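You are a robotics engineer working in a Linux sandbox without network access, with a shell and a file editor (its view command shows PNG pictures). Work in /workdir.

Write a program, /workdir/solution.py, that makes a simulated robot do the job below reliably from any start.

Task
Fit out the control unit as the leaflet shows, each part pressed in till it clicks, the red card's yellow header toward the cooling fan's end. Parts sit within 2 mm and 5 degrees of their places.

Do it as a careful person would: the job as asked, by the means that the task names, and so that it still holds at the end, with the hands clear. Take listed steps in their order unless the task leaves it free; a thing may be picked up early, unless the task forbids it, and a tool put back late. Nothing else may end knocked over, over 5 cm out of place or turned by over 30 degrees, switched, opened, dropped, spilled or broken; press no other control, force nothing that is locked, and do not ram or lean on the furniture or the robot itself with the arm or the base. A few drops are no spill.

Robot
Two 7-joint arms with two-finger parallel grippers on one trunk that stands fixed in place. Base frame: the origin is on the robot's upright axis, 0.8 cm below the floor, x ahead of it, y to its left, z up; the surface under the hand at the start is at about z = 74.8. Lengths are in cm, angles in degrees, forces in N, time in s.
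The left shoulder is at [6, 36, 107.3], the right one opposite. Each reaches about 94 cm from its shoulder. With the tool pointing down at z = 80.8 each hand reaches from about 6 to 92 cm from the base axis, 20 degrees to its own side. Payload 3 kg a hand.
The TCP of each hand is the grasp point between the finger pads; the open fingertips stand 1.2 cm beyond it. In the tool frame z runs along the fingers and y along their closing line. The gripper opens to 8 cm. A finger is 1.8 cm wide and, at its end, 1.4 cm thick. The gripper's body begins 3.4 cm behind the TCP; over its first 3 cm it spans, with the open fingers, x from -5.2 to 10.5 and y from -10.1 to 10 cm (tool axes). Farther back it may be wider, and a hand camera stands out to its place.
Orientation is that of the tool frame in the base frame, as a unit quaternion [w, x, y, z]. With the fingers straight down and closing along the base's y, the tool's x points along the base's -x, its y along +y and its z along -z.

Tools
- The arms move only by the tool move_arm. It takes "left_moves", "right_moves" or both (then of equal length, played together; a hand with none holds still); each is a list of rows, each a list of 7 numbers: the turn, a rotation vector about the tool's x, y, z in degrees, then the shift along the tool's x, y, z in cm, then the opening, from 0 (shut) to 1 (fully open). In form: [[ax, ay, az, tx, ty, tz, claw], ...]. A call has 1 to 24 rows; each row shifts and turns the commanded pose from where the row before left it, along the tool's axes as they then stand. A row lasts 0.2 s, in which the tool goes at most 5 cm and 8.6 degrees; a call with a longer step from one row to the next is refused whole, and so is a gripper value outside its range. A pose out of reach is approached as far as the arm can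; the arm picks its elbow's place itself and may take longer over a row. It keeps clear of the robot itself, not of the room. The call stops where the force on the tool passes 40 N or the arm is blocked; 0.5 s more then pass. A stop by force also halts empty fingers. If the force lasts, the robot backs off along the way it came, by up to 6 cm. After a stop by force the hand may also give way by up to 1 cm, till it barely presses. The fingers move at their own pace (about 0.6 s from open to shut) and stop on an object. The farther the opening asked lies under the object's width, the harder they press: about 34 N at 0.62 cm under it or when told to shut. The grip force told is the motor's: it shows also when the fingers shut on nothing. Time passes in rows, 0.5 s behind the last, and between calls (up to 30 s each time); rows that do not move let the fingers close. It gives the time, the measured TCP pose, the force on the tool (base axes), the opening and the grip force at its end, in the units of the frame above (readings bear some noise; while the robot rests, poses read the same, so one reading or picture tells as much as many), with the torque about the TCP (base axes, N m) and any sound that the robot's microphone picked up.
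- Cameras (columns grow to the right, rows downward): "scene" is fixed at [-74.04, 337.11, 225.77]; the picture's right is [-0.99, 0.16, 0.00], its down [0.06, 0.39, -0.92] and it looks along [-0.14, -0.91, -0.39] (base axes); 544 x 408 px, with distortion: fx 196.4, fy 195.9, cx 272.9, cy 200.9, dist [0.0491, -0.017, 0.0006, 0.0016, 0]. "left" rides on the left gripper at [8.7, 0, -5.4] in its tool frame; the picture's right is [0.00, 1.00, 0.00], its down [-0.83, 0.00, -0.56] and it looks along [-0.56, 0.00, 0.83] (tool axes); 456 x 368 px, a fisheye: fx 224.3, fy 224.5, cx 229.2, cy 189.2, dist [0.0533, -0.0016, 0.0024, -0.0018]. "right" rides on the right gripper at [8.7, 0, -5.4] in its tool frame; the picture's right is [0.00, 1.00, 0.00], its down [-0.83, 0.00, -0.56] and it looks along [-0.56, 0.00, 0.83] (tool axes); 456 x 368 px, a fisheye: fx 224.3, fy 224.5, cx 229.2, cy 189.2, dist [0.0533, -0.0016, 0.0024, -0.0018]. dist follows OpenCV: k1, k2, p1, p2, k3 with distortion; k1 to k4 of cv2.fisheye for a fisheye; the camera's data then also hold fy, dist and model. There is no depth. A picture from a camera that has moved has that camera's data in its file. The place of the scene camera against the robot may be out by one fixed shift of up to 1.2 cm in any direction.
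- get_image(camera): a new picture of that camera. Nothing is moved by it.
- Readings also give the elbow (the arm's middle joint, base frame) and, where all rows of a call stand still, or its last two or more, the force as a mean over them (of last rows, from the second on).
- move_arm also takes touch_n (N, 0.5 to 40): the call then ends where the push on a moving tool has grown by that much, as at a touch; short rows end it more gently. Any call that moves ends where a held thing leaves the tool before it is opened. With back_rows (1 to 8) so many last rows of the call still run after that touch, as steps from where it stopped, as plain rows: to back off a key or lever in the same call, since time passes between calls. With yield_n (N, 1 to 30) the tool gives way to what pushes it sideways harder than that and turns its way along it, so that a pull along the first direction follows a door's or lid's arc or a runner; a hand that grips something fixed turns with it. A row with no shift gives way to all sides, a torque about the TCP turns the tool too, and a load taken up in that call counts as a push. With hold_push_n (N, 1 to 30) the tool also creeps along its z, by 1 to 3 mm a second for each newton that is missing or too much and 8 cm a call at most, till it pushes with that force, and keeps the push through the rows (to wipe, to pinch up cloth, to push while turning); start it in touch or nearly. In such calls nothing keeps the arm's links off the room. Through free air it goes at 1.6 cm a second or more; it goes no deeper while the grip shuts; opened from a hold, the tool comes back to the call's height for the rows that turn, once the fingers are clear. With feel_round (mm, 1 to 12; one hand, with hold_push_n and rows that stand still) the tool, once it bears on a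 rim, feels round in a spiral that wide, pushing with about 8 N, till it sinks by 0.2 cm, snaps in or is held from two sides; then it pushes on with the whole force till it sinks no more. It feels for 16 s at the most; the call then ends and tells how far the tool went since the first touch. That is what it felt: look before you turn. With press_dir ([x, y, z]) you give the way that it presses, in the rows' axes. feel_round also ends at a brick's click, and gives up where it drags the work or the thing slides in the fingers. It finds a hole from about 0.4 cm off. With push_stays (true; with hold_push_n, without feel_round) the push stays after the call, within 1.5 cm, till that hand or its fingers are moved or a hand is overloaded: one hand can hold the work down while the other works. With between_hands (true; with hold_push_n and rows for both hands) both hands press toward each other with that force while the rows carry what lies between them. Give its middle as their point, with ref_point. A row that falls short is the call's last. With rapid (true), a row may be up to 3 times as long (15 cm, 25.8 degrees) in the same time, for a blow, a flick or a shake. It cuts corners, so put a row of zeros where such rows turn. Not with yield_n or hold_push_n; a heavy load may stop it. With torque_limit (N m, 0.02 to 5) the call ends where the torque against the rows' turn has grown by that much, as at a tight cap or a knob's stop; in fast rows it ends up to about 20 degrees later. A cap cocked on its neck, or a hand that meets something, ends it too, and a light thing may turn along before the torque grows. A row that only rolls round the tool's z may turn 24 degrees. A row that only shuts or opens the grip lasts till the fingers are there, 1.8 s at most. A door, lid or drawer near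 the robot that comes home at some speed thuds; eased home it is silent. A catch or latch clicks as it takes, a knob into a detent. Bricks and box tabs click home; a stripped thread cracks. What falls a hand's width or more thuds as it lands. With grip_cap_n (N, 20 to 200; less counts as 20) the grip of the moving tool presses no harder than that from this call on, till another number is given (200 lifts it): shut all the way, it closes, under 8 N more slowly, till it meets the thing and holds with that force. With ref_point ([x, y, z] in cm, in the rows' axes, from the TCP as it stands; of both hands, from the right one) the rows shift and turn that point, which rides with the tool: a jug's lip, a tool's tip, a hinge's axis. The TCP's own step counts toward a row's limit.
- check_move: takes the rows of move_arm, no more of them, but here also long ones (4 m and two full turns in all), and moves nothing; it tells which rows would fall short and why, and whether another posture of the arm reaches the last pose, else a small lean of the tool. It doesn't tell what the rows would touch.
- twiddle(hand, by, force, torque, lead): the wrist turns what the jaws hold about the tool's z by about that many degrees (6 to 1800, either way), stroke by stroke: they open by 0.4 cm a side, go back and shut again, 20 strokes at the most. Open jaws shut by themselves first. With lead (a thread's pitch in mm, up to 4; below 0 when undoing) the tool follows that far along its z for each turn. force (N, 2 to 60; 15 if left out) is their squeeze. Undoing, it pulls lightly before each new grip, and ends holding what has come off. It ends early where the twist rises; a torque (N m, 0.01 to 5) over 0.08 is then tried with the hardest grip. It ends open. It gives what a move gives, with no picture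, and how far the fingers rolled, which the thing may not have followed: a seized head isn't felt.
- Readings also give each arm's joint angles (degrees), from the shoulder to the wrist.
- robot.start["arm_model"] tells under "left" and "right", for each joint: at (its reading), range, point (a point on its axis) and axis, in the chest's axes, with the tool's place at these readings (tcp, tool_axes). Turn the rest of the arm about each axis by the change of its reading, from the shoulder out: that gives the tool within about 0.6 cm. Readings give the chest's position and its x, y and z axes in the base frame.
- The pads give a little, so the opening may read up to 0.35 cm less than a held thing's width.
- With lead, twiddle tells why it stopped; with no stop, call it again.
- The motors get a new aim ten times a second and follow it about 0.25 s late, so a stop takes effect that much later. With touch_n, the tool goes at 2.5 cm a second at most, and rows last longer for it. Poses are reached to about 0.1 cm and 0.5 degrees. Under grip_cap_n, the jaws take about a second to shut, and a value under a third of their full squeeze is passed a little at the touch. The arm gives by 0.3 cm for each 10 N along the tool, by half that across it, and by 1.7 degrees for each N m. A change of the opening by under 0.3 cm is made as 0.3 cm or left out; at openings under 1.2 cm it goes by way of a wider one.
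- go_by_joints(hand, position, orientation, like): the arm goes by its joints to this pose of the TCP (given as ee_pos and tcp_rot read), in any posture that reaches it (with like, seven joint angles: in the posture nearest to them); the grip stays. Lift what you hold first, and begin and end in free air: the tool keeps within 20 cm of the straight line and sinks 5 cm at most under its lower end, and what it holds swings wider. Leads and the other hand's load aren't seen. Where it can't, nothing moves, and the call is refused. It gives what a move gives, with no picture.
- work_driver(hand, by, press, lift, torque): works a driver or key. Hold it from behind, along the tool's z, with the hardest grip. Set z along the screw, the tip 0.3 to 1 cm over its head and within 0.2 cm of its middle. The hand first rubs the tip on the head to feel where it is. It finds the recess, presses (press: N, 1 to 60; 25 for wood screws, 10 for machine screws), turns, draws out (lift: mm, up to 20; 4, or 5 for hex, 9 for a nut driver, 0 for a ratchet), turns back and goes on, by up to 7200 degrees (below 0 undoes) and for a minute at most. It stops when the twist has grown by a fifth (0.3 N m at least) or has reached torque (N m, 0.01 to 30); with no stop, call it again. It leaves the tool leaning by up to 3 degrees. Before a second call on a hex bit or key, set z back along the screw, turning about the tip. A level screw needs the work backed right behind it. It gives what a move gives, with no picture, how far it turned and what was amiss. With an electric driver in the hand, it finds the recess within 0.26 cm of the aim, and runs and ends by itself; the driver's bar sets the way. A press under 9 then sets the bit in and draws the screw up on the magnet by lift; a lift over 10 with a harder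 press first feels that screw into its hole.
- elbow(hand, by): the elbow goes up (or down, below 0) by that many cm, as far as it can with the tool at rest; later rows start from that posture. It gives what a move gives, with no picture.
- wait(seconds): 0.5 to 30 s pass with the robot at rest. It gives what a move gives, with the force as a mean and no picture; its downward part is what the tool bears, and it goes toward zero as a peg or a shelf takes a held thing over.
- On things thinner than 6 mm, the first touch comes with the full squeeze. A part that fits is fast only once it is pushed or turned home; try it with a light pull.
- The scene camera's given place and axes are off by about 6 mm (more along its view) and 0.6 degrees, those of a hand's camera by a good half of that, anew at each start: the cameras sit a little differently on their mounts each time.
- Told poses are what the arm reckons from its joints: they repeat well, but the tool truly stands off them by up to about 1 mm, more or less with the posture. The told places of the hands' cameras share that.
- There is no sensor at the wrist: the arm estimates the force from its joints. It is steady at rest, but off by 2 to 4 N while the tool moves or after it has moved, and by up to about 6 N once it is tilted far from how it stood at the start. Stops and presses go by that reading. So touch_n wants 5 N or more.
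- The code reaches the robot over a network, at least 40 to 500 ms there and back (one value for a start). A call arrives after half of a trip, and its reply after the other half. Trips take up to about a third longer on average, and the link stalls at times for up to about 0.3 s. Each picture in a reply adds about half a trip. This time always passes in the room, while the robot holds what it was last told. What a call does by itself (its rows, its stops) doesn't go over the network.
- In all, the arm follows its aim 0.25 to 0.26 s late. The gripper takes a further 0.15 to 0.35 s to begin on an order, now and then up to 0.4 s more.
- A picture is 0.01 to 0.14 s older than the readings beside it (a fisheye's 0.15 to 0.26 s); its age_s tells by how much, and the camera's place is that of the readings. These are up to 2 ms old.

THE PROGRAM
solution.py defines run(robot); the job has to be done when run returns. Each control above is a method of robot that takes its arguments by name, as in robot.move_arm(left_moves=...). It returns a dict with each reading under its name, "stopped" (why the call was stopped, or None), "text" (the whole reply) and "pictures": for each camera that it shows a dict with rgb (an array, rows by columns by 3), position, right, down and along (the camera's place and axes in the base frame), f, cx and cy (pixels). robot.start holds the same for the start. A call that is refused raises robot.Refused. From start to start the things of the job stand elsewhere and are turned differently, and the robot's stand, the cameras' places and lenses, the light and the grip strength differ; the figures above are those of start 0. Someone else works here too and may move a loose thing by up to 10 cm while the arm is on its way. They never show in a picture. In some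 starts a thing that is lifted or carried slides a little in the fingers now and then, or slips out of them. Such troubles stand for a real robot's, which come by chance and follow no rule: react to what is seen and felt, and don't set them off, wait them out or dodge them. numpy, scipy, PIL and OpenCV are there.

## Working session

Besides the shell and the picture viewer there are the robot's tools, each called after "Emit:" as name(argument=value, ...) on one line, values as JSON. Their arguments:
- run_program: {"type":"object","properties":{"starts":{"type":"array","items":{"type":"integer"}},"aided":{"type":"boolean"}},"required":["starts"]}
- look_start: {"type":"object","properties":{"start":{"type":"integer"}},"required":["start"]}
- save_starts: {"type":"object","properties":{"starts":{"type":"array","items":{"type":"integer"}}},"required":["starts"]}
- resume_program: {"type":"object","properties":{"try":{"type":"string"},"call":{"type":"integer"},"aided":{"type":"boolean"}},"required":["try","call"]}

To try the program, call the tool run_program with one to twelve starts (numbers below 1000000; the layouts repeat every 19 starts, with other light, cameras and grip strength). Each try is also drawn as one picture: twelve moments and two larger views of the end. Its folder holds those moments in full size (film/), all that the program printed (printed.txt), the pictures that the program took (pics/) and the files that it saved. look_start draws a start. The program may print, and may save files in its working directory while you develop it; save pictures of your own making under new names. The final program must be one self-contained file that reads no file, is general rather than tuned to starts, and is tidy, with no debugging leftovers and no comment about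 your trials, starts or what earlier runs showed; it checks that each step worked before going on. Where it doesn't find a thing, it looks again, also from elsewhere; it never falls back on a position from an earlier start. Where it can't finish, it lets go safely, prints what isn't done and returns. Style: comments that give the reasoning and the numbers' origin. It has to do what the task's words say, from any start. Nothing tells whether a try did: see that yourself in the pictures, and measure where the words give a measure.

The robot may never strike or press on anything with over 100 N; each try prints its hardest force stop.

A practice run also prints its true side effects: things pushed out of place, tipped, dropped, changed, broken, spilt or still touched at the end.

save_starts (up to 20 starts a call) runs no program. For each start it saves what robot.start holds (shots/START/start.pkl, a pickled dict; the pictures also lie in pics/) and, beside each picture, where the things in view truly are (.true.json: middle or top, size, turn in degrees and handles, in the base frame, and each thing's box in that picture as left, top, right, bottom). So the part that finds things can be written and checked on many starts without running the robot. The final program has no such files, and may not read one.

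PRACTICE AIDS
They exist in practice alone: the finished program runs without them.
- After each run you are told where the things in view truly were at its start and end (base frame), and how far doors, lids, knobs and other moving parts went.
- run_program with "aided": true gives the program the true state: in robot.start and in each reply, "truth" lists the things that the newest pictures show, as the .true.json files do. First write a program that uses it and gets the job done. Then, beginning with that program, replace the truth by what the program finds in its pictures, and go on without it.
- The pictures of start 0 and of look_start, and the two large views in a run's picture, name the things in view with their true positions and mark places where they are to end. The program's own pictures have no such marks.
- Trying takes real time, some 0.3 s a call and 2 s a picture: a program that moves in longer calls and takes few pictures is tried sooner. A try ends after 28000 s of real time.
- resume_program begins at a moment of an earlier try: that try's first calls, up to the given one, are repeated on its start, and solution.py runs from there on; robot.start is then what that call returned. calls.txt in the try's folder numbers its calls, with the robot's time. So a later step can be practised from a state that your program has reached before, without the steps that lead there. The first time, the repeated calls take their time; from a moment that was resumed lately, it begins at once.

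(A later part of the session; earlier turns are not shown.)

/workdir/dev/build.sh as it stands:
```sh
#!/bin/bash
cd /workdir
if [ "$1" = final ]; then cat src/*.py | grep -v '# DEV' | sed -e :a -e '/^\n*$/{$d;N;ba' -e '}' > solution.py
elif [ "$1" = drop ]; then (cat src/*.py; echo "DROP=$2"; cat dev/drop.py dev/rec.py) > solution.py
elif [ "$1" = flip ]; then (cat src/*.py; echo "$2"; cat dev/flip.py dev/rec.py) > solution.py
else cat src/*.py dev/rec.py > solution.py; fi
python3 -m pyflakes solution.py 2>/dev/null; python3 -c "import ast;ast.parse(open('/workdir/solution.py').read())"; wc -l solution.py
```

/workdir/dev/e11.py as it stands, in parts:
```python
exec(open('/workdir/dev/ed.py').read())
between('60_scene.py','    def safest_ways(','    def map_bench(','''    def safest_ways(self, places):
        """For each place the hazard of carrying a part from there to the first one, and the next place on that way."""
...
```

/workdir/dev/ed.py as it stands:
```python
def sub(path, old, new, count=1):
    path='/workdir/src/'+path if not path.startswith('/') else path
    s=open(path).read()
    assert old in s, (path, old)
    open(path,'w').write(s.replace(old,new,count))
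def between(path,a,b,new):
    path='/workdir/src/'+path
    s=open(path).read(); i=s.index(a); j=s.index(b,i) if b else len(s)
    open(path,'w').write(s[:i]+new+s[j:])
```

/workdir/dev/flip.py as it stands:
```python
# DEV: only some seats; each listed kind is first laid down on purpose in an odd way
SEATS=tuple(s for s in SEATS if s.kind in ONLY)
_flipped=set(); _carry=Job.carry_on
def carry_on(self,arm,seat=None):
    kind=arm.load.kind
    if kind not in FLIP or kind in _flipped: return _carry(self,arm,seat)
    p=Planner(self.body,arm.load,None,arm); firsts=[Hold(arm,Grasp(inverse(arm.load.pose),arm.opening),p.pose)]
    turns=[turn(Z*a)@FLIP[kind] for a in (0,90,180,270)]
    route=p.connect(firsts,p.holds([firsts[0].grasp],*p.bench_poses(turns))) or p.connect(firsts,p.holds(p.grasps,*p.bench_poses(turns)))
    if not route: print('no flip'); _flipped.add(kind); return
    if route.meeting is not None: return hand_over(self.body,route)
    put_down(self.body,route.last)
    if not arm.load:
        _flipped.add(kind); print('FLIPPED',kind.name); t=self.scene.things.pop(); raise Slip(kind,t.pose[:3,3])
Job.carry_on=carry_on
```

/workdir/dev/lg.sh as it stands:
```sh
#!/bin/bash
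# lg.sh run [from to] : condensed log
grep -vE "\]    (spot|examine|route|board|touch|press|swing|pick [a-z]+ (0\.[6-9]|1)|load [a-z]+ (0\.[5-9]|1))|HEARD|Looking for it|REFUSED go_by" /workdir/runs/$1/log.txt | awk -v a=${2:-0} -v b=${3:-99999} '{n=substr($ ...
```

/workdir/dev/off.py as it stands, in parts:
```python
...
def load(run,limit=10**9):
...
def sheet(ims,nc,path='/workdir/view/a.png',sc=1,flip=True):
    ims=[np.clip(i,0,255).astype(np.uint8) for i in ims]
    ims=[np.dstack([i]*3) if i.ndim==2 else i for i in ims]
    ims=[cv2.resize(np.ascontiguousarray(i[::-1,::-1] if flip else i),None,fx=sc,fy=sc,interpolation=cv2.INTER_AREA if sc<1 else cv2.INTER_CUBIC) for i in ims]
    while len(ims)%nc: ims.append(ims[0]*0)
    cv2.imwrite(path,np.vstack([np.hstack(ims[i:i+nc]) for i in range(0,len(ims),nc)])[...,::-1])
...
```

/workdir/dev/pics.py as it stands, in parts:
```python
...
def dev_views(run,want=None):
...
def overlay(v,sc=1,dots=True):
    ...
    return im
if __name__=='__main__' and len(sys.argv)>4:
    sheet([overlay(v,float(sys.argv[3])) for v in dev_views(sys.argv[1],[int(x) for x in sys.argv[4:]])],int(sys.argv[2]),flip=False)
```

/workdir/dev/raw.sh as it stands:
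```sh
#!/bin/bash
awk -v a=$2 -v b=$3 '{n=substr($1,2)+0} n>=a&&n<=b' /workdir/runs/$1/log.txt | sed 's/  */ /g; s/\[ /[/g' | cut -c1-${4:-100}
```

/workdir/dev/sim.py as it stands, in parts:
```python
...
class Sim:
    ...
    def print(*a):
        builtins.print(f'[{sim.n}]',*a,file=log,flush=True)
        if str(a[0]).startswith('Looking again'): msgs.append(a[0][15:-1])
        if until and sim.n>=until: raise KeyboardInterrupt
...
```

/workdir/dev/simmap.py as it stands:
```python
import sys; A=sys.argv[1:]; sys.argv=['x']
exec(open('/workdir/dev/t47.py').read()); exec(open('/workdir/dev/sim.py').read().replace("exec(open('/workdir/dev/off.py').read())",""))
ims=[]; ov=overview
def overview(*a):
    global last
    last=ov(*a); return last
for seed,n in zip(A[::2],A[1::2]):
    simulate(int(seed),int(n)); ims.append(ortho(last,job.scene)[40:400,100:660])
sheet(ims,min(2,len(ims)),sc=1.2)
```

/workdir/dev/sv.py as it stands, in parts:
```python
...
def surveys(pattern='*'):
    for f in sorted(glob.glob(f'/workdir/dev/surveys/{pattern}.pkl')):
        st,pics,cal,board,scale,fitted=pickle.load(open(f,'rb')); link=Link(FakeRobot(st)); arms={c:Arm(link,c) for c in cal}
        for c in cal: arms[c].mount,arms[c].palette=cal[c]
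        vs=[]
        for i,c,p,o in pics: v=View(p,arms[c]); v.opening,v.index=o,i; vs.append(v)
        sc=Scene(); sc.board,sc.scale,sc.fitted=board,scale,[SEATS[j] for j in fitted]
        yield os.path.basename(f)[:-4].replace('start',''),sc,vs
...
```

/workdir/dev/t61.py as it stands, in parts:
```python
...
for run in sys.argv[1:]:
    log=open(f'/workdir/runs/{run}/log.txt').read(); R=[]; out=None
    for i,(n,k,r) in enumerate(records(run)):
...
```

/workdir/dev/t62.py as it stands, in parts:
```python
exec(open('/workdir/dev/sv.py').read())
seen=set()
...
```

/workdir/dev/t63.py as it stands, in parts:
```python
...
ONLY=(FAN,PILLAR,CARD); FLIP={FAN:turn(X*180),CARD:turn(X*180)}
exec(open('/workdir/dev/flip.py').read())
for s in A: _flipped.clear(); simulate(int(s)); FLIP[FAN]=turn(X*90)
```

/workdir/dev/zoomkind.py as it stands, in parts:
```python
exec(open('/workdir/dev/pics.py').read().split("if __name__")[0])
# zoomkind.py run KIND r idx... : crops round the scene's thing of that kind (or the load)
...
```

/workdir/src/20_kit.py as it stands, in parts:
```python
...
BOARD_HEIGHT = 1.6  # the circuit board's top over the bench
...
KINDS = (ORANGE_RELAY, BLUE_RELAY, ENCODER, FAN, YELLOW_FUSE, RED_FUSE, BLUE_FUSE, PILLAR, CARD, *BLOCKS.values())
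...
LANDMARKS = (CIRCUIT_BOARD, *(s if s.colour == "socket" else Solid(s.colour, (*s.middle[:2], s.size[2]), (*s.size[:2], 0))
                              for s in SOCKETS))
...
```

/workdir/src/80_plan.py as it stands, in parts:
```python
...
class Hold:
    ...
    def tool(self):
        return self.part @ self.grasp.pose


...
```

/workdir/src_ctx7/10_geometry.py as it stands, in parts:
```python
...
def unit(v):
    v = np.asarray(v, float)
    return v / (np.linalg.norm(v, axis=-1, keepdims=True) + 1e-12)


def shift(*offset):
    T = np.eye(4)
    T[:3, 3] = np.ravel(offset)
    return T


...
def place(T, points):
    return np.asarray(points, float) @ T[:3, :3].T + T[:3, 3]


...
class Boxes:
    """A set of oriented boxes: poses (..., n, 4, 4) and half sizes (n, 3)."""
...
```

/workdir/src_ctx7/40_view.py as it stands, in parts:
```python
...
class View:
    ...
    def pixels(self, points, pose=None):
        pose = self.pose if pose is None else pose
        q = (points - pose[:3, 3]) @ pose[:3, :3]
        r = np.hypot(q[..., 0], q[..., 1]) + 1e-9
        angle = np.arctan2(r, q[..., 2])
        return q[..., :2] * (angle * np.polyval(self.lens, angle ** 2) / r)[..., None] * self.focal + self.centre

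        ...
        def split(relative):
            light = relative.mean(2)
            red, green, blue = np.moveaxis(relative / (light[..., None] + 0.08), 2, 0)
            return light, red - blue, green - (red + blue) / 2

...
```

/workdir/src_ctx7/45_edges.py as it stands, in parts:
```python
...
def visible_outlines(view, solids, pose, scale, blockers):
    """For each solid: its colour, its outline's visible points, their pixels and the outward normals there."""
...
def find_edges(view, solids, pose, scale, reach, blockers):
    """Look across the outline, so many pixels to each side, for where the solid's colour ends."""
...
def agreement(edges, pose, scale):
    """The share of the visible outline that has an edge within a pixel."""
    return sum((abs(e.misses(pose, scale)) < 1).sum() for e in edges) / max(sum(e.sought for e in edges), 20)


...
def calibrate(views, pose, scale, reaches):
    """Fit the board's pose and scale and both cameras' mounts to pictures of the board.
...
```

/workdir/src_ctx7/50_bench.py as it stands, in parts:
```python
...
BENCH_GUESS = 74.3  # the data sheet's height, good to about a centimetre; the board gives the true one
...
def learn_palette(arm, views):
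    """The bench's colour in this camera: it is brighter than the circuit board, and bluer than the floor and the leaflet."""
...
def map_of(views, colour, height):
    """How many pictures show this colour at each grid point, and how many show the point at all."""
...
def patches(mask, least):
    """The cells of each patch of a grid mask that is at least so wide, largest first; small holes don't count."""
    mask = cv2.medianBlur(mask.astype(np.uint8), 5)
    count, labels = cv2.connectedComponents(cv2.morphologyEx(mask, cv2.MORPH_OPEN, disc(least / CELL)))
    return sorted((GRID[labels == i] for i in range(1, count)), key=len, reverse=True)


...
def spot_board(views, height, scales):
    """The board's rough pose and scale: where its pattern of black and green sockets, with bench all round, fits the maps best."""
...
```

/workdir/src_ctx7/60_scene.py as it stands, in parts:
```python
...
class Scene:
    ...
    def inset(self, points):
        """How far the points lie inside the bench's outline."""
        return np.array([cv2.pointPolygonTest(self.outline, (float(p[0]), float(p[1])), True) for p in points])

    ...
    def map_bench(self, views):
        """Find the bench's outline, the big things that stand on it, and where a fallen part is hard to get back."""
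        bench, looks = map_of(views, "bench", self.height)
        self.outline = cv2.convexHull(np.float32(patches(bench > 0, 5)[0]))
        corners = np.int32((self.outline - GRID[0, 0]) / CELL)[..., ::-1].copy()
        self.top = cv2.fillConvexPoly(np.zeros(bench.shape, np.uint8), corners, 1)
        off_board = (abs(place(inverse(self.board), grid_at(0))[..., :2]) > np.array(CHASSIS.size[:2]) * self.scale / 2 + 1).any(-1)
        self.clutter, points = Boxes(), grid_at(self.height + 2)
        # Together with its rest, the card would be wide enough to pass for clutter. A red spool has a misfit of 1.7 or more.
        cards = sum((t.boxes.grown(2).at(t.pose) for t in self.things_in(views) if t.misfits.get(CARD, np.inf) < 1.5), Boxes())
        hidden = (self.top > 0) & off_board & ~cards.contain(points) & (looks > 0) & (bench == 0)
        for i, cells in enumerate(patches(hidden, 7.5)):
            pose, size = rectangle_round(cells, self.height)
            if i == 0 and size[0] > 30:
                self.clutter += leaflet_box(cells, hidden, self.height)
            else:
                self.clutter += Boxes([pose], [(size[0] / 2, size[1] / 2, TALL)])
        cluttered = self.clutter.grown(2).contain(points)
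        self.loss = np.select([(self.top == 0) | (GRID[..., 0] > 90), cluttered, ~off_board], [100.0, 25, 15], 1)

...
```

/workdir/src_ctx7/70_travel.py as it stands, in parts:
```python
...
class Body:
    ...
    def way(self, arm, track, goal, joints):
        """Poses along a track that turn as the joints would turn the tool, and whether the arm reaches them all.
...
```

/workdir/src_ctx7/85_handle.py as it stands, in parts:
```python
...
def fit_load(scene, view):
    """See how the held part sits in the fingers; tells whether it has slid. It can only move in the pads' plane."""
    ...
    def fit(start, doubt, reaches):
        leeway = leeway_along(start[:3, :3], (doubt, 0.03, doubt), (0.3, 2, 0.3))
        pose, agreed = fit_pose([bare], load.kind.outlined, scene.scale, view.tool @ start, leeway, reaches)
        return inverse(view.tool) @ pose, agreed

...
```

View /workdir/view/a.png

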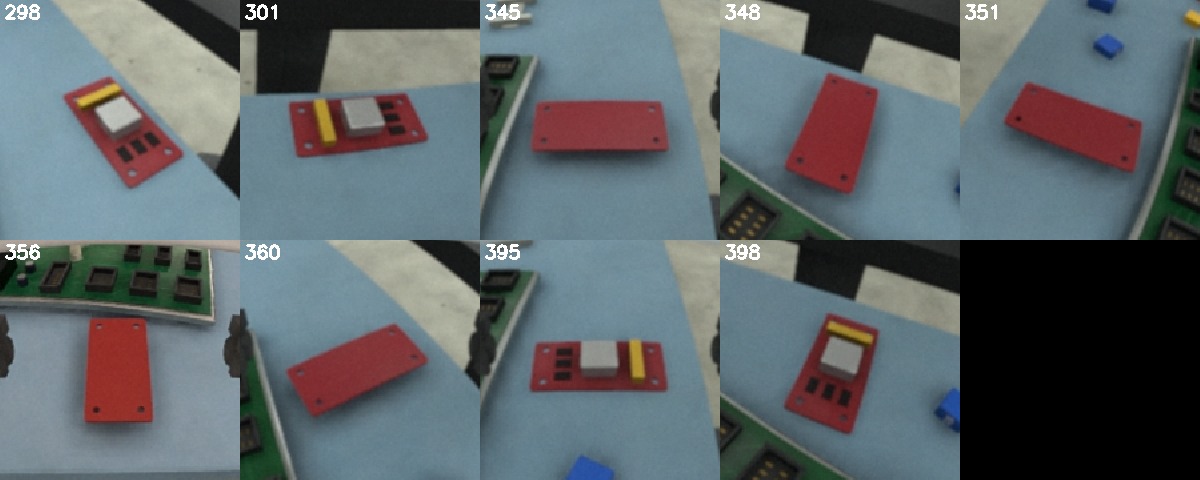

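```bash
cd /workdir && dev/raw.sh 023_start58 385 428 | cut -c1-120; dev/raw.sh 023_start74 160 185 | cut -c1-120; dev/raw.sh 024_start79 155 169 | cut -c1-120; cat > dev/zoomload.py <<'E'
exec(open('/workdir/dev/pics.py').read().split("if __name__")[0])
# zoomload.py run:idx... : crops round the load with its expected outline
ims=[]
for a in sys.argv[1:]:
    run,i=a.split(':')
    for v in dev_views(run,[int(i)]):
        im=overlay(v,2)[::-1,::-1]; c=(v.pixels(place(v.tool,[(0,0,1.)]))[0]*2).astype(int)
        im=np.ascontiguousarray(im[c[1]-120:c[1]+120,c[0]-120:c[0]+120][::-1,::-1]); cv2.putText(im,run[-3:]+':'+i,(4,18),0,.6,(255,255,255),2); ims.append(im)
sheet(ims,min(len(ims),5),flip=False)
E
python3 dev/zoomload.py 023_start58:367 023_start58:403 023_start58:426 023_start74:175 023_start74:178 023_start74:407 023_start74:488 023_start74:558 023_start64:195
```

```text
[385] pick left 0.96 [0. -0.01 -0.08 -0.07 0. 0. ] 0.0
[391] load left 0.77 0.77 [0.02 -0.02 -0.07] [0. 0.9 -0.1]
[391] route left right True 1.1 847.0
[400] route right right True 0.0 873.3
[403] load right 0.46 0.71 [0.5 -0.02 -0.54] [0. -0. -0.]
[403] route right right True 0.0 879.8
[406] load right 0.71 0.71 [-0. -0.01 -0. ] [0. -0. -0.]
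[406] board 0.96 [-0.03 -0.05 0.02 0. 0. -0.09]
[409] touch 1.06 0 [-0.31 0.12 -1.02 0.05 0.2 0.12]
[410] press {'feel_round': 4} 0.4 0 [0.16 -0.02] [-4.6, 0.8, 3.0]
[411] press {} 0.29 0 [0.17 0. ] [-14.2, -3.2, 29.0]
[415] load right 0.85 0.85 [0.04 -0. -0. ] [0. 0.4 -0. ]
[415] board 0.97 [-0.01 0. 0.01 0. 0. -0.01]
[418] touch 0.88 0 [-0.25 0.04 -0.85 0.37 0.12 0.07]
[419] press {'feel_round': 4} 0.33 0 [0.16 -0.03] [-5.5, 0.5, 5.0]
[420] press {} 0.28 0 [0.17 -0.02] [-13.9, -3.3, 29.1]
[422] Looking again: the board pillar did not click in.
[422] route right right False 1.5 919.5
[426] load right 0.19 0.19 [0.04 0. 0.07] [0. 0.1 -0. ]
[160] examine board pillar [1.13 -1.03] 0.64 0.76
[164] examine board pillar [1.14 -1.05] 0.79 0.59
[169] pick right 0.82 [0. -0.05 -0.1 -2.81 0. 0. ] 21.0
[175] load right 0.04 0.04 [-0.01 -0. -0.02] [-0. -0.1 0. ]
[175] route right right False 1.0 359.2
[178] load right 0.04 0.04 [0.01 -0. 0.03] [-0. 0.2 0. ]
[185] examine orange relay [0.01 nan] 0.37 1.0
[157] examine board pillar [1.09 -0.95] 0.63 0.85
[160] examine board pillar [1.1 -0.97] 0.71 0.8
[163] pick right 1.0 [0. 0.04 0.02 -0.93 0. 0. ] 4.1
[166] close_on 0.0 1.18
[168] Looking again: the fingers missed the board pillar.
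```

View /workdir/view/a.png

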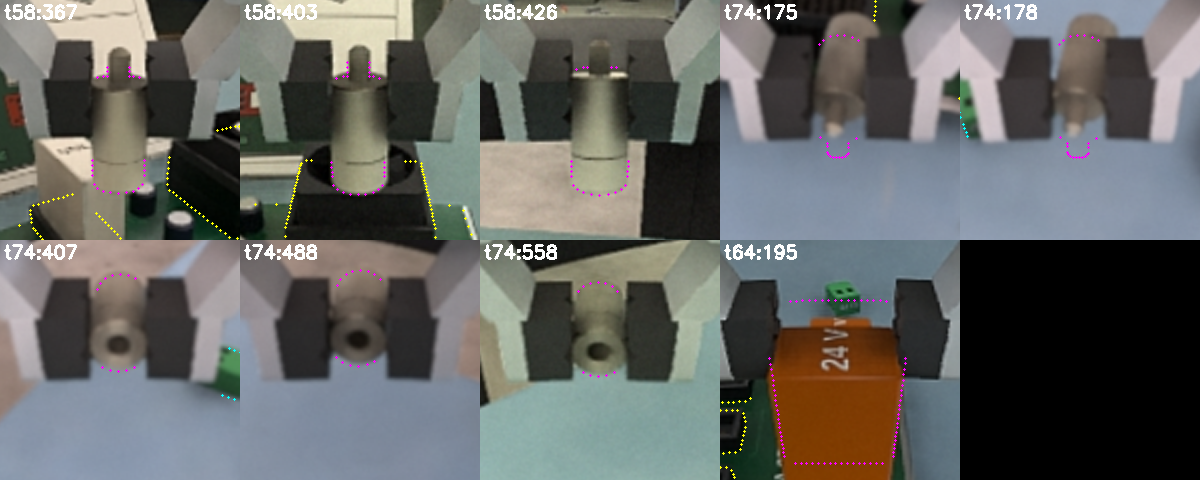

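```bash
cd /workdir && cat > dev/t64.py <<'E'
exec(open('/workdir/dev/pics.py').read().split("if __name__")[0])
import re
out=[]
for run in sorted(glob.glob('/workdir/runs/01[5-9]_*')+glob.glob('/workdir/runs/02*')):
    if not os.path.exists(run+'/log.txt'): continue
    want=[]
    for l in open(run+'/log.txt'):
        m=re.match(r'\[(\d+)\]\s+load \w+ ([\d.]+) ([\d.]+) \[([^\]]*)\]',l)
        if m and float(m[2])<.75: want.append(int(m[1]))
    if not want: continue
    try:
        for v in dev_views(os.path.basename(run),want):
            if v.arm.load: out.append((os.path.basename(run),v))
    except Exception as e: print(run,e)
print(len(out))
for _,v in out:
    v.arm.link=None; v.arm.kinematics=None; v.rgb=v.rgb.astype(np.uint8); v.kind=KINDS.index(v.arm.load.kind); v.scene.things=[]
pickle.dump(out,open('/tmp/loads.pkl','wb'))
E
python3 dev/t64.py; ls -la /tmp/loads.pkl
```

```text
368
-rw-r--r-- 1 agent agent 448738935 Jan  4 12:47 /tmp/loads.pkl
```

```bash
cd /workdir && cat > dev/t65.py <<'E'
exec(open('/workdir/dev/pics.py').read().split("if __name__")[0])
import builtins
out=pickle.load(open('/tmp/loads.pkl','rb')); ims=[]; last=[]
def print(*a): last[:]=a
for run,v in out:
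    v.rgb=np.float32(v.rgb); v.arm.load.kind=KINDS[v.kind]; v.scene.fitted=[]
    before=v.arm.load.pose
    if fit_load(v.scene,v):
        builtins.print(run[:3],run[9:],v.index,v.arm.load.kind.name[:8],*last[2:5],end=' | ')
        im=cv2.resize(v.rgb.astype(np.uint8),None,fx=1.5,fy=1.5); b=copy(v); b.held=Boxes()
        for pose,col in ((before,(255,0,255)),(v.arm.load.pose,(0,255,255))):
            for _,_,px,_ in visible_outlines(b,v.arm.load.kind.outlined,v.tool@pose,v.scene.scale,Boxes()):
                for p in px: cv2.circle(im,tuple(np.round((p+.5)*1.5-.5).astype(int).tolist()),0,col,-1)
        c=(v.pixels(place(v.tool,[(0,0,1.)]))[0]*1.5).astype(int)
        im=np.ascontiguousarray(im[c[1]-90:c[1]+90,c[0]-65:c[0]+65][::-1,::-1]); cv2.putText(im,run[9:]+':'+str(v.index),(4,14),0,.45,(255,255,0),1); ims.append(im)
    v.known={}; v.__dict__.pop('tints',None); v.rgb=None
sheet(ims,min(len(ims),10),flip=False)
E
time python3 dev/t65.py
```

```text
015 20 375 board pi 0.3 0.65 [ 0.03  0.   -0.35] | 015 22 190 cooling  0.15 0.95 [ 0.14  0.01 -0.47] | 015 22 197 cooling  0.12 0.77 [ 0.09 -0.   -0.4 ] | 015 22 434 board pi 0.25 0.75 [ 0.74  0.   -0.67] | 015 29 386 red fuse 0.73 1.0 [ 0.36  0.05 -0.3 ] | 016 23 422 blue fus 0.59 0.85 [ 0.54 -0.   -0.49] | 016 23 433 blue fus 0.65 1.0 [-0.02 -0.02 -0.74] | 016 25 547 logic ca 0.18 0.81 [0.15 0.   0.54] | 016 26 121 blue rel 0.59 0.94 [0.36 0.01 0.29] | 016 31 259 yellow f 0.32 1.0 [0.07 0.   0.46] | 017 24 403 board pi 0.59 0.92 [ 0.3  -0.04 -0.21] | 017 32 339 encoder  0.37 0.93 [-0.08  0.02  0.7 ] | 017 35 267 encoder  0.23 0.85 [0.3  0.04 0.15] | 017 37 472 board pi 0.5 0.75 [-0.21  0.    0.27] | 017 41 629 2-way te 0.31 1.0 [ 0.18 -0.01  0.22] | 017 45 522 blue fus 0.65 0.86 [ 0.54  0.01 -0.5 ] | 018 55 180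 board pi 0.13 0.56 [-0.25  0.02 -0.27] | 022 125 296 yellow f 0.29 1.0 [0.34 0.02 0.37] | 022 134 185 orange r 0.59 1.0 [0.07 0.01 0.44] | 022 134 326 cooling  0.21 0.78 [ 0.15 -0.    0.43] | 022 142 112 blue rel 0.0 0.63 [0.08 0.03 1.02] | 022 142 319 red fuse 0.15 0.72 [0.21 0.03 0.22] | 022 150 184 board pi 0.05 0.68 [-0.19 -0.01 -0.22] | 023 58 403 board pi 0.46 0.71 [ 0.5  -0.02 -0.54] | 023 64 195 orange r 0.49 0.9 [0.33 0.04 0.52] | 023 64 537 logic ca 0.67 0.91 [0.02 0.   0.26] | 023 74 440 board pi 0.67 0.98 [ 0.36  0.02 -0.27] | 023 75 584 cooling  0.29 0.64 [0.   0.01 0.4 ] | 023 75 715 cooling  0.63 0.63 [ 0.01 -0.    0.31] | 
real	2m19.642s
user	2m19.290s
sys	0m0.640s
```

View /workdir/view/a.png

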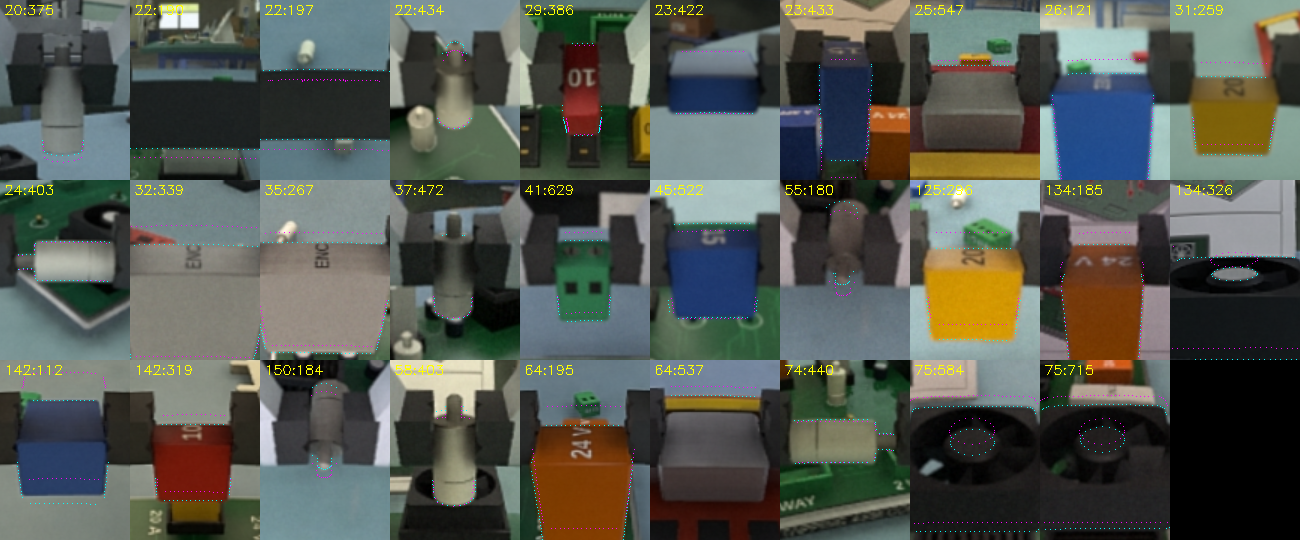

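```bash
cd /workdir && rm /tmp/loads.pkl; python3 - <<'E'
exec(open('dev/ed.py').read())
between('85_handle.py','''        starts = [shift(across * np.cross''','''        if better > max(agreed''','''        fits = [fit(shift(across * np.cross(sight, Y) + along * sight) @ expected, 0.4, (4, 2))
                for across in np.arange(-1.2, 1.3, 0.3) for along in (-0.5, 0, 0.7)]
        # Straight up toward the camera it would look much the same, but nothing slides that way.
        fits = [(other, share) for other, share in fits if unit((other - expected)[:3, 3]) @ sight > -0.93]
        other, better = max(fits, key=lambda result: result[1], default=(pose, 0))
''')
E
python3 dev/calls.py 024_start79 158 169; python3 dev/pics.py 024_start79 3 1 157 160 163; dev/raw.sh 024_start79 169 215 | cut -c1-100
```

```text
158 move r 14 {} t 321.7 [72.35, -7.93, 86.08] F [0.4, -0.5, 0.5] o 7.99  
159 wait r 0 {} t 323.1 [72.35, -7.93, 86.08] F [0.4, -0.6, 0.6] o 7.99  
160 image right
161 move r 19 {} t 330.3 [68.15, -10.55, 82.46] F [1.2, -0.4, 0.4] o 2.38  
162 wait r 0 {} t 331.7 [68.15, -10.55, 82.45] F [1.2, -0.4, 0.2] o 2.38  
163 image right
164 move r 1 {} t 333.0 [68.17, -10.56, 82.46] F [0.8, -0.8, -0.5] o 2.38  
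165 move r 16 {'touch_n': 8} t 336.9 [68.15, -10.55, 74.88] F [0.6, -1.2, 0.1] o 2.38  
166 move r 1 {} t 338.2 [68.16, -10.56, 74.79] F [0.4, -1.4, 1.2] o 0.0  
167 move r 1 {} t 339.5 [68.17, -10.56, 74.8] F [0.3, -1.4, 1.2] o 2.41  
168 move r 4 {} t 341.1 [68.18, -10.57, 82.5] F [-0.3, -1.2, -0.1] o 2.41  
169 move l 6 {} t 343.4 [46.88, 46.03, 104.38] F [2.0, 2.4, 1.3] o 7.99  
[189] spot 1.75 273 0.99337182390041
[192] examine board pillar [1.09 -0.96] 0.62 0.76
[195] examine board pillar [1.1 -0.98] 0.82 0.78
[200] pick left 0.9 [0. 0.06 0.05 -0.65 0. 0. ] 1.6
[206] load left 0.6 0.6 [0.01 -0.01 -0.04] [-0. -1.2 0. ]
[206] route left right True 0.0 404.0
[214] swing left False True [-86. -2. 61. 125. 2. 57. -26.] [-12. -1. -12. 125. -0. 56. -24.] [0.2 0
```

View /workdir/view/a.png

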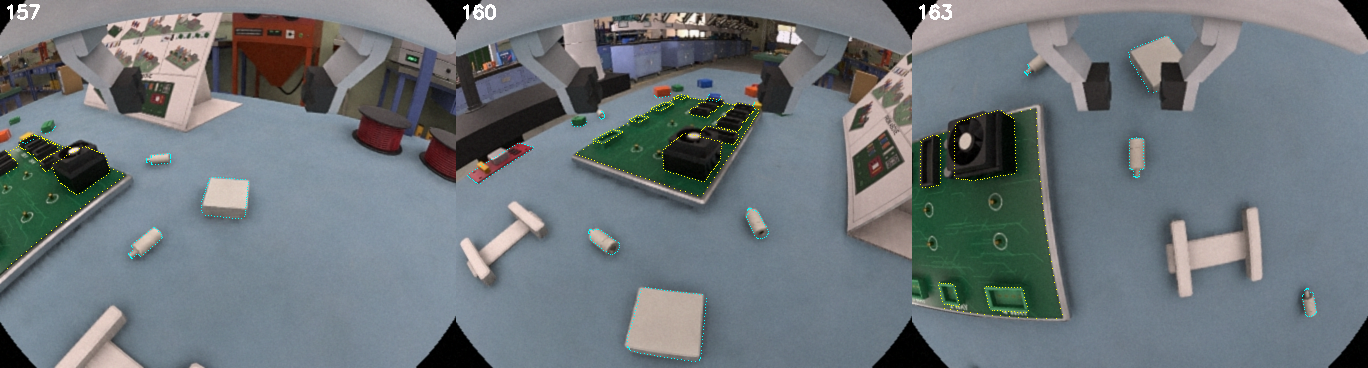

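```bash
cd /workdir && dev/build.sh flip "ONLY=(BLUE_RELAY,ENCODER,FAN,YELLOW_FUSE,BLOCKS[2],BLOCKS[5]); FLIP={k:turn(X*180) for k in ONLY}; FLIP[FAN]=turn(X*90)"; (python3 dev/simmap.py 1504 97 > /tmp/o.txt 2>&1 &)
```

```text
2270 solution.py
```

Emit:
run_program(starts=[81,86])

```text
start 81: the program ran to its end; ended at 878 s after 353 calls; force stops 0; side effects: none; picture: runs/025_start81/film.png
truly, at the start (base frame, cm): control chassis middle [60.7, 3.1, 76.6], turned -104.0 degrees; plug-in relay middle [48.3, 11.5, 75.6], turned -74.0 degrees; plug-in relay middle [57.9, 42.4, 75.6], turned 162.0 degrees; plug-in relay middle [71.0, 35.2, 75.6], turned -119.0 degrees; cartridge fuse middle [75.1, 22.2, 75.2], turned 50.0 degrees; cartridge fuse middle [81.0, 34.9, 75.2], turned 19.0 degrees; cartridge fuse middle [56.2, 27.4, 75.2], turned 53.0 degrees; three-way terminal block middle [63.2, 28.3, 75.3], turned -127.0 degrees; five-way terminal block middle [77.4, 10.5, 75.3], turned -121.0 degrees; two-way terminal block middle [81.1, 26.1, 75.3], turned 170.0 degrees; four-way terminal block middle [42.7, 3.1, 75.3], turned -164.0 degrees; encoder module middle [70.7, -38.4, 75.3], turned -130.0 degrees; cooling fan middle [43.1, -26.1, 75.4], turned 179.0 degrees; board pillar middle [72.9, -11.3, 75.2], turned -162.0 degrees; board pillar middle [51.4, 29.2, 75.2], turned 15.0 degrees; board pillar middle [67.6, -17.5, 75.2], turned -144.0 degrees
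truly, at the end (base frame, cm): control chassis middle [60.7, 3.1, 76.6], turned -105.0 degrees; plug-in relay middle [68.4, 8.6, 78.2], turned 76.0 degrees; plug-in relay middle [71.0, 35.2, 75.6], turned -119.0 degrees; cartridge fuse middle [63.8, 14.8, 77.7], turned 75.0 degrees; cartridge fuse middle [81.0, 34.9, 75.2], turned 19.0 degrees; cartridge fuse middle [56.2, 27.4, 75.2], turned 53.0 degrees; three-way terminal block middle [63.2, 28.3, 75.3], turned -127.0 degrees; five-way terminal block middle [55.3, 8.5, 77.5], turned 76.0 degrees; two-way terminal block middle [53.6, 1.9, 77.5], turned -105.0 degrees; encoder module middle [66.1, -0.4, 78.3], turned -105.0 degrees; cooling fan middle [64.0, -7.8, 78.9], turned -105.0 degrees; board pillar middle [72.9, -11.3, 75.2], turned -162.0 degrees; board pillar middle [51.4, 29.2, 75.2], turned 15.0 degrees; board pillar middle [67.6, -17.5, 75.2], turned -144.0 degrees; logic card middle [34.1, -16.8, 75.4], turned 17.0 degrees; wire reel middle [83.3, -57.2, 77.2], turned -103.0 degrees
[353] All parts are fitted.
[353] cpu 46 time 877.6

start 86: the program ran to its end; ended at 917 s after 402 calls; force stops 0; side effects: none; picture: runs/025_start86/film.png
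truly, at the start (base frame, cm): control chassis middle [68.4, 14.2, 75.2], turned -89.0 degrees; plug-in relay middle [86.9, 31.8, 74.2], turned -14.0 degrees; plug-in relay middle [75.9, 33.0, 74.2], turned 88.0 degrees; plug-in relay middle [62.9, 60.4, 74.2], turned 11.0 degrees; cartridge fuse middle [82.7, 9.3, 73.8], turned -94.0 degrees; cartridge fuse middle [72.8, 40.9, 73.8], turned 58.0 degrees; cartridge fuse middle [52.2, 46.7, 73.8], turned -77.0 degrees; three-way terminal block middle [50.0, 17.8, 74.0], turned 5.0 degrees; five-way terminal block middle [48.1, -0.7, 74.0], turned -82.0 degrees; two-way terminal block middle [65.5, 37.4, 74.0], turned 39.0 degrees; four-way terminal block middle [54.9, 18.4, 74.0], turned -160.0 degrees; encoder module middle [89.9, -22.9, 74.0], turned 90.0 degrees; cooling fan middle [77.8, -12.9, 74.0], turned 76.0 degrees; board pillar middle [49.7, 30.0, 73.8], turned -37.0 degrees; board pillar middle [55.0, 12.9, 73.8], turned 116.0 degrees; board pillar middle [47.9, 10.5, 73.8], turned 98.0 degrees
truly, at the end (base frame, cm): control chassis middle [68.3, 14.2, 75.2], turned -89.0 degrees; plug-in relay middle [86.9, 31.8, 74.2], turned -14.0 degrees; plug-in relay middle [74.1, 21.5, 76.8], turned -88.0 degrees; cartridge fuse middle [68.1, 26.2, 76.2], turned -89.0 degrees; cartridge fuse middle [72.8, 40.9, 73.8], turned 58.0 degrees; cartridge fuse middle [52.2, 46.7, 73.8], turned -77.0 degrees; three-way terminal block middle [50.0, 17.8, 74.0], turned 5.0 degrees; five-way terminal block middle [61.7, 17.9, 76.1], turned 91.0 degrees; two-way terminal block middle [61.9, 11.2, 76.1], turned -89.0 degrees; four-way terminal block middle [54.9, 18.4, 74.0], turned -160.0 degrees; encoder module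 middle [74.2, 12.4, 77.0], turned 91.0 degrees; cooling fan middle [74.3, 4.7, 77.5], turned 91.0 degrees; board pillar middle [49.7, 30.0, 73.8], turned -37.0 degrees; board pillar middle [55.0, 12.9, 73.8], turned 116.0 degrees; board pillar middle [47.9, 10.5, 73.8], turned 98.0 degrees; board pillar middle [71.6, -8.6, 73.8], turned -162.0 degrees
[402] All parts are fitted.
[402] cpu 59 time 916.5
```

```bash
cd /workdir && for s in 81 86; do dev/lg.sh 025_start$s; done; cat /tmp/o.txt; head -30 sim/1504.txt | cut -c1-120
```

```text
[79] no flip|ok|[123] no flip|ok|[170] load right 0.0 0.0 [0. -0. 0.] [-0. -0. -0.]|[174] FLIPPED cooling fan|ok|[266] no flip|ok|[299] no flip|ok|[333] no flip|ok|[353] All parts are fitted.|[353] cpu 46 time 877.6|
[76] no flip|ok|[134] no flip|[175] FLIPPED encoder module|ok|[248] no flip|ok|[272] close_on 0.0 2.49|[274] the fingers missed the yellow fuse.|ok|[349] no flip|ok|[382] no flip|ok|[402] All parts are fitted.|[402] cpu 59 time 916.5|
[21]    spot 1.71 93 1.04
[82]    spot 1.8 93 1.0103370968961762
[97]    locate orange relay [81.4 15.5 79.1] 0.18
```

View /workdir/view/a.png

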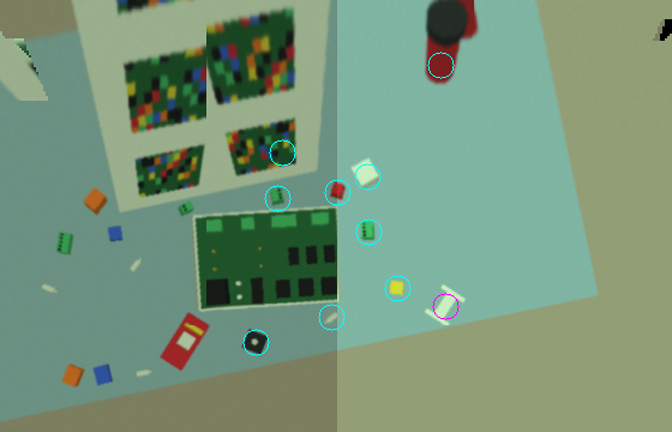

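```bash
cd /workdir && python3 - <<'E'
exec(open('dev/ed.py').read())
sub('/workdir/dev/flip.py',"print('no flip'); _flipped.add(kind); return","print('no flip'); return _carry(self,arm,seat)")
E
cat dev/sv.py; cat dev/t54.py; ls dev/surveys | wc -l; du -sh dev/surveys runs; df -h /workdir | tail -1
```

```text
import os; os.environ['OMP_NUM_THREADS']=os.environ['OPENBLAS_NUM_THREADS']='1'
exec(open('/workdir/dev/t47.py').read())
import collections
def surveys(pattern='*'):
    for f in sorted(glob.glob(f'/workdir/dev/surveys/{pattern}.pkl')):
        st,pics,cal,board,scale,fitted=pickle.load(open(f,'rb')); link=Link(FakeRobot(st)); arms={c:Arm(link,c) for c in cal}
        for c in cal: arms[c].mount,arms[c].palette=cal[c]
        vs=[]
        for i,c,p,o in pics: v=View(p,arms[c]); v.opening,v.index=o,i; vs.append(v)
        sc=Scene(); sc.board,sc.scale,sc.fitted=board,scale,[SEATS[j] for j in fitted]
        yield os.path.basename(f)[:-4].replace('start',''),sc,vs
if 'sv.py' in sys.argv[0]:
    for name,sc,vs in surveys(*sys.argv[1:]):
        sc.map_bench(vs); sc.note(vs)
        want=collections.Counter(s.kind.name for s in SEATS if s not in sc.fitted); got=collections.Counter(t.kind.name for t in sc.things if t.kind)
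        f=lambda c:' '.join(f"{k.split()[-1] if 'way' not in k else k[:5]}{n}" for k,n in c.items())
        print(name,*(['MISSING',f(want-got)] if want-got else []),'+',f(got-want),'o',sum(not t.kind for t in sc.things),end=' | ',flush=True)
import os; os.environ['OMP_NUM_THREADS']=os.environ['OPENBLAS_NUM_THREADS']='1'
exec(open('/workdir/dev/pics.py').read().split("if __name__")[0])
import re
# cache all surveys' views of the runs: dev/surveys/RUN_IDX.pkl
os.makedirs('/workdir/dev/surveys',exist_ok=True)
for run in sys.argv[1:]:
    idxs=[int(m) for m in re.findall(r'\[(\d+)\]\s+spot',open(f'/workdir/runs/{run}/log.txt').read())]
    rs=records(run); start=next(rs)[2]; reply=start; pics=[]; cal={}; first=None
    for i,(n,k,r) in enumerate(rs,1):
        if isinstance(r,str): continue
        if n!='get_image': reply=r; continue
        pics.append((i,k['camera'],r['pictures'][k['camera']],reply[k['camera']+'_opening'],r['dev']))
        if r['dev']['things']: cal.setdefault(k['camera'],r['dev']); first=first or r['dev']
    if not first: continue
    if not idxs: idxs=[pics[7][0]]
    for idx in idxs:
        j=[p[0] for p in pics].index(idx); d=first if j==7 else pics[min(j+1,len(pics)-1)][4]
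        st=dict(start,pictures={c:dict(p,rgb=None) for c,p in start['pictures'].items()})
        pickle.dump((st,[p[:4] for p in pics[j-7:j+1]],{c:(x['mount'],x['palette']) for c,x in cal.items()},d['board'],d['scale'],d['fitted']),open(f'/workdir/dev/surveys/{run}_{idx:04d}.pkl','wb'))
58
106M	dev/surveys
4.9G	runs
/dev/vda        252G  6.7G   75G   9% /
```

```bash
cd /workdir && ls dev/surveys | cut -c1-3 | uniq -c | tr '\n' ' '; python3 dev/t54.py $(cd runs; ls -d 022* 023*); cat > dev/t66.py <<'E'
import sys; sys.argv=['x']
exec(open('/workdir/dev/sv.py').read())
for name,sc,vs in surveys():
    bench,looks=map_of(vs,'bench',sc.height); P=patches(bench>0,5); sc.outline=cv2.convexHull(np.float32(P[0]))
    if len(P)>1: print(name,len(P[0])//4,[(len(p)//4,int(sc.inset(p[::5]).min())) for p in P[1:]],end=' | ')
E
python3 dev/t66.py
```

```text
      4 015       7 016      33 017      14 018 015_21_0013 7786 [(37, 0)] | 016_25_0021 7546 [(33, 1)] | 016_26_0021 7829 [(54, 1)] | 017_24_0021 7796 [(45, 0)] | 017_33_0021 7481 [(43, 1)] | 017_33_0570 7491 [(45, 1)] | 017_33_0600 7655 [(42, 1)] | 017_34_0021 7370 [(59, 0)] | 017_34_0191 7051 [(38, 0)] | 017_34_0212 7412 [(60, 0)] | 017_34_0268 7049 [(38, 0)] | 017_45_0021 7844 [(58, 0)] | 017_45_0691 7926 [(58, 0)] | 017_50_0021 7641 [(115, 20)] | 018_52_0021 7558 [(45, 1)] | 018_52_0212 7420 [(29, 1)] | 018_52_0473 7646 [(42, 1)] | 018_52_0635 7463 [(31, 1)] | 018_52_0656 7653 [(47, 1)] | 018_53_0021 7289 [(63, 0)] | 022_110_0021 7222 [(64, 0)] | 022_134_0097 6610 [(26, 10)] | 022_158_0021 7560 [(47, 1)] | 023_63_0021 7525 [(38, 0)] | 023_64_0021 7837 [(54, 1)] | 
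```

```bash
cd /workdir && python3 - <<'E'
exec(open('dev/ed.py').read())
sub('60_scene.py','''        self.outline = cv2.convexHull(np.float32(patches(bench > 0, 5)[0]))
''','''        pieces = patches(bench > 0, 5)  # what stands on it may cut it in two
        self.outline = cv2.convexHull(np.float32(np.vstack([piece for piece in pieces if len(piece) > len(pieces[0]) / 20])))
''')
E
dev/raw.sh 022_start158 1 125 | cut -c1-100 | head; grep -n -B3 -A2 close_on runs/022_start150/log.txt | cut -c1-100; cat > dev/t67.py <<'E'
exec(open('/workdir/dev/pics.py').read().split("if __name__")[0])
# replay the first calibration
for run in sys.argv[1:]:
    link,arms,views,_=load(run,20)
    for a in arms.values(): learn_palette(a,views[:8])
    board,scale=spot_board(views[:8],BENCH_GUESS+BOARD_HEIGHT,np.arange(0.92,1.1,0.04))
    near=sorted(views[:8],key=lambda v:np.linalg.norm(v.eye-board[:3,3]))[:5]
    board,scale,_=calibrate(near,board,scale,(6,5,4,3)); near+=views[8:]
    board,scale,ag=calibrate(near,board,scale,(6,4,3,2,2))
    print(run,round(scale,3),board[:3,3],[a.mount for a in arms.values()])
    print(' '.join(f'{v.index}{v.arm.side[0]}:{agreement([e],board,scale):.2f}/{e.sought}' for v in near for e in [find_edges(v,LANDMARKS,board,scale,2,Boxes())]))
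E
python3 dev/t67.py 022_start158 023_start61
```

```text
[21] spot 1.84 261 1.04
[59] swing right False True [65. 24. -24. 119. -12. 31. 74.] [31. 23. 11. 117. -35. 36. 89.] [0.2 0.
[64] Looking again: the pictures do not agree on the board's place.
[85] spot 1.8 261 1.04
154-[565]    pick left 0.89 [ 0.   -0.    0.04  1.1   0.   -0.  ] 2.6
155-[571]    load left 0.67 0.67 [ 0.07  0.01 -0.03] [ 0.  -0.1 -0. ]
156-[571]    route left right True 1.8 1143.8
157:[576]    close_on 1.76 1.24
158-[579] Looking again: the right hand could not take the board pillar over.
159-[579]    route left left False 1.0 1168.7
--
176-[657]    pick left 0.76 [ 0.    0.06  0.04  1.16  0.   -0.  ] 2.0
177-[663]    load left 0.66 0.66 [0.03 0.   0.01] [ 0.  -0.1 -0. ]
178-[663]    route left right True 1.8 1329.9
179:[668]    close_on 1.76 1.24
180-[671] Looking again: the right hand could not take the board pillar over.
181-[671]    route left left False 0.9 1357.7
   spot 1.84 261 1.04
022_start158 1.032 [58.31  1.88 75.31] [array([ 0.17, -0.11, -0.15,  0.08,  0.05,  0.05]), array([ 0.46,  0.05, -0.75, -0.26, -0.47,  0.12])]
14l:0.95/402 21r:0.89/394 9l:0.96/380 6r:0.91/351 19l:0.91/232 25l:0.91/597 28l:0.90/597 31l:0.90/583 34l:0.90/606 37l:0.94/581 40l:0.89/624 46r:0.76/623 49r:0.44/571 52r:0.51/545 55r:0.57/582 58r:0.87/567 64r:0.34/589
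   spot 1.57 282 1.08
023_start61 1.075 [71.2  11.87 76.36] [array([-0.1 ,  0.02, -0.  , -0.4 ,  0.2 ,  0.19]), array([ 0.23,  0.05,  0.36, -0.03, -0.12,  0.37])]
14l:0.94/418 9l:0.94/342 21r:0.96/357 19l:0.85/351 6r:0.98/250 25l:0.88/650 28l:0.88/599 31l:0.84/580 34l:0.87/597 37l:0.85/591 40l:0.88/544 45r:0.92/613 48r:0.84/535 51r:0.89/607 54r:0.97/581 57r:0.90/614 60r:0.93/596
```

```bash
cd /workdir && cat > dev/t68.py <<'E'
exec(open('/workdir/dev/pics.py').read().split("if __name__")[0])
run='022_start158'
link,arms,views,_=load(run,20)
for a in arms.values(): learn_palette(a,views[:8])
board,scale=spot_board(views[:8],BENCH_GUESS+BOARD_HEIGHT,np.arange(0.92,1.1,0.04))
near=sorted(views[:8],key=lambda v:np.linalg.norm(v.eye-board[:3,3]))[:5]
board,scale,_=calibrate(near,board,scale,(6,5,4,3)); near+=views[8:]; print(scale,board[:3,3],[a.mount for a in arms.values()])
for r in (6,4,3,2,2,6,6,6,4,3,2):
    board,scale,ag=calibrate(near,board,scale,(r,))
    print(r,round(scale,3),round(ag,2),board[:3,3],arms['right'].mount)
E
python3 dev/t68.py; cat > dev/t69.py <<'E'
import sys; sys.argv=['x']
exec(open('/workdir/dev/sv.py').read())
M={}
for name,sc,vs in surveys(): M[name[:-5]]=[vs[0].arm.mount,vs[1].arm.mount]
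M=np.array(list(M.values())).reshape(-1,6); print(len(M),M.mean(0),M.std(0),abs(M).max(0))
E
python3 dev/t69.py
```

```text
   spot 1.84 261 1.04
1.0356548758099715 [58.49  1.56 74.77] [array([-0.03, -0.1 ,  0.23,  0.1 , -0.02,  0.09]), array([ 0.03,  0.1 , -0.39, -0.33, -0.39, -0.19])]
6 1.034 0.09 [58.31  1.83 75.22] [ 0.14  0.19 -0.65 -0.07 -0.1   0.02]
4 1.032 0.47 [58.28  1.9  75.28] [ 0.32  0.08 -0.71 -0.18 -0.26  0.12]
3 1.032 0.51 [58.29  1.9  75.29] [ 0.36  0.06 -0.71 -0.2  -0.31  0.13]
2 1.032 0.37 [58.31  1.89 75.31] [ 0.42  0.05 -0.73 -0.25 -0.41  0.12]
2 1.032 0.34 [58.31  1.88 75.31] [ 0.46  0.05 -0.75 -0.26 -0.47  0.12]
6 1.032 0.58 [58.27  1.91 75.27] [ 0.33  0.06 -0.7  -0.19 -0.27  0.14]
6 1.032 0.58 [58.27  1.91 75.27] [ 0.32  0.06 -0.7  -0.19 -0.26  0.14]
6 1.032 0.58 [58.27  1.91 75.27] [ 0.32  0.06 -0.7  -0.19 -0.26  0.14]
4 1.032 0.56 [58.28  1.91 75.28] [ 0.34  0.06 -0.7  -0.19 -0.28  0.13]
3 1.032 0.52 [58.29  1.9  75.29] [ 0.36  0.06 -0.71 -0.2  -0.31  0.13]
2 1.032 0.37 [58.31  1.89 75.31] [ 0.42  0.05 -0.73 -0.25 -0.4   0.12]
82 [ 0.02 -0.01  0.01 -0.11  0.08 -0.02] [0.21 0.2  0.37 0.21 0.22 0.21] [0.56 0.61 0.91 0.5  0.53 0.83]
```

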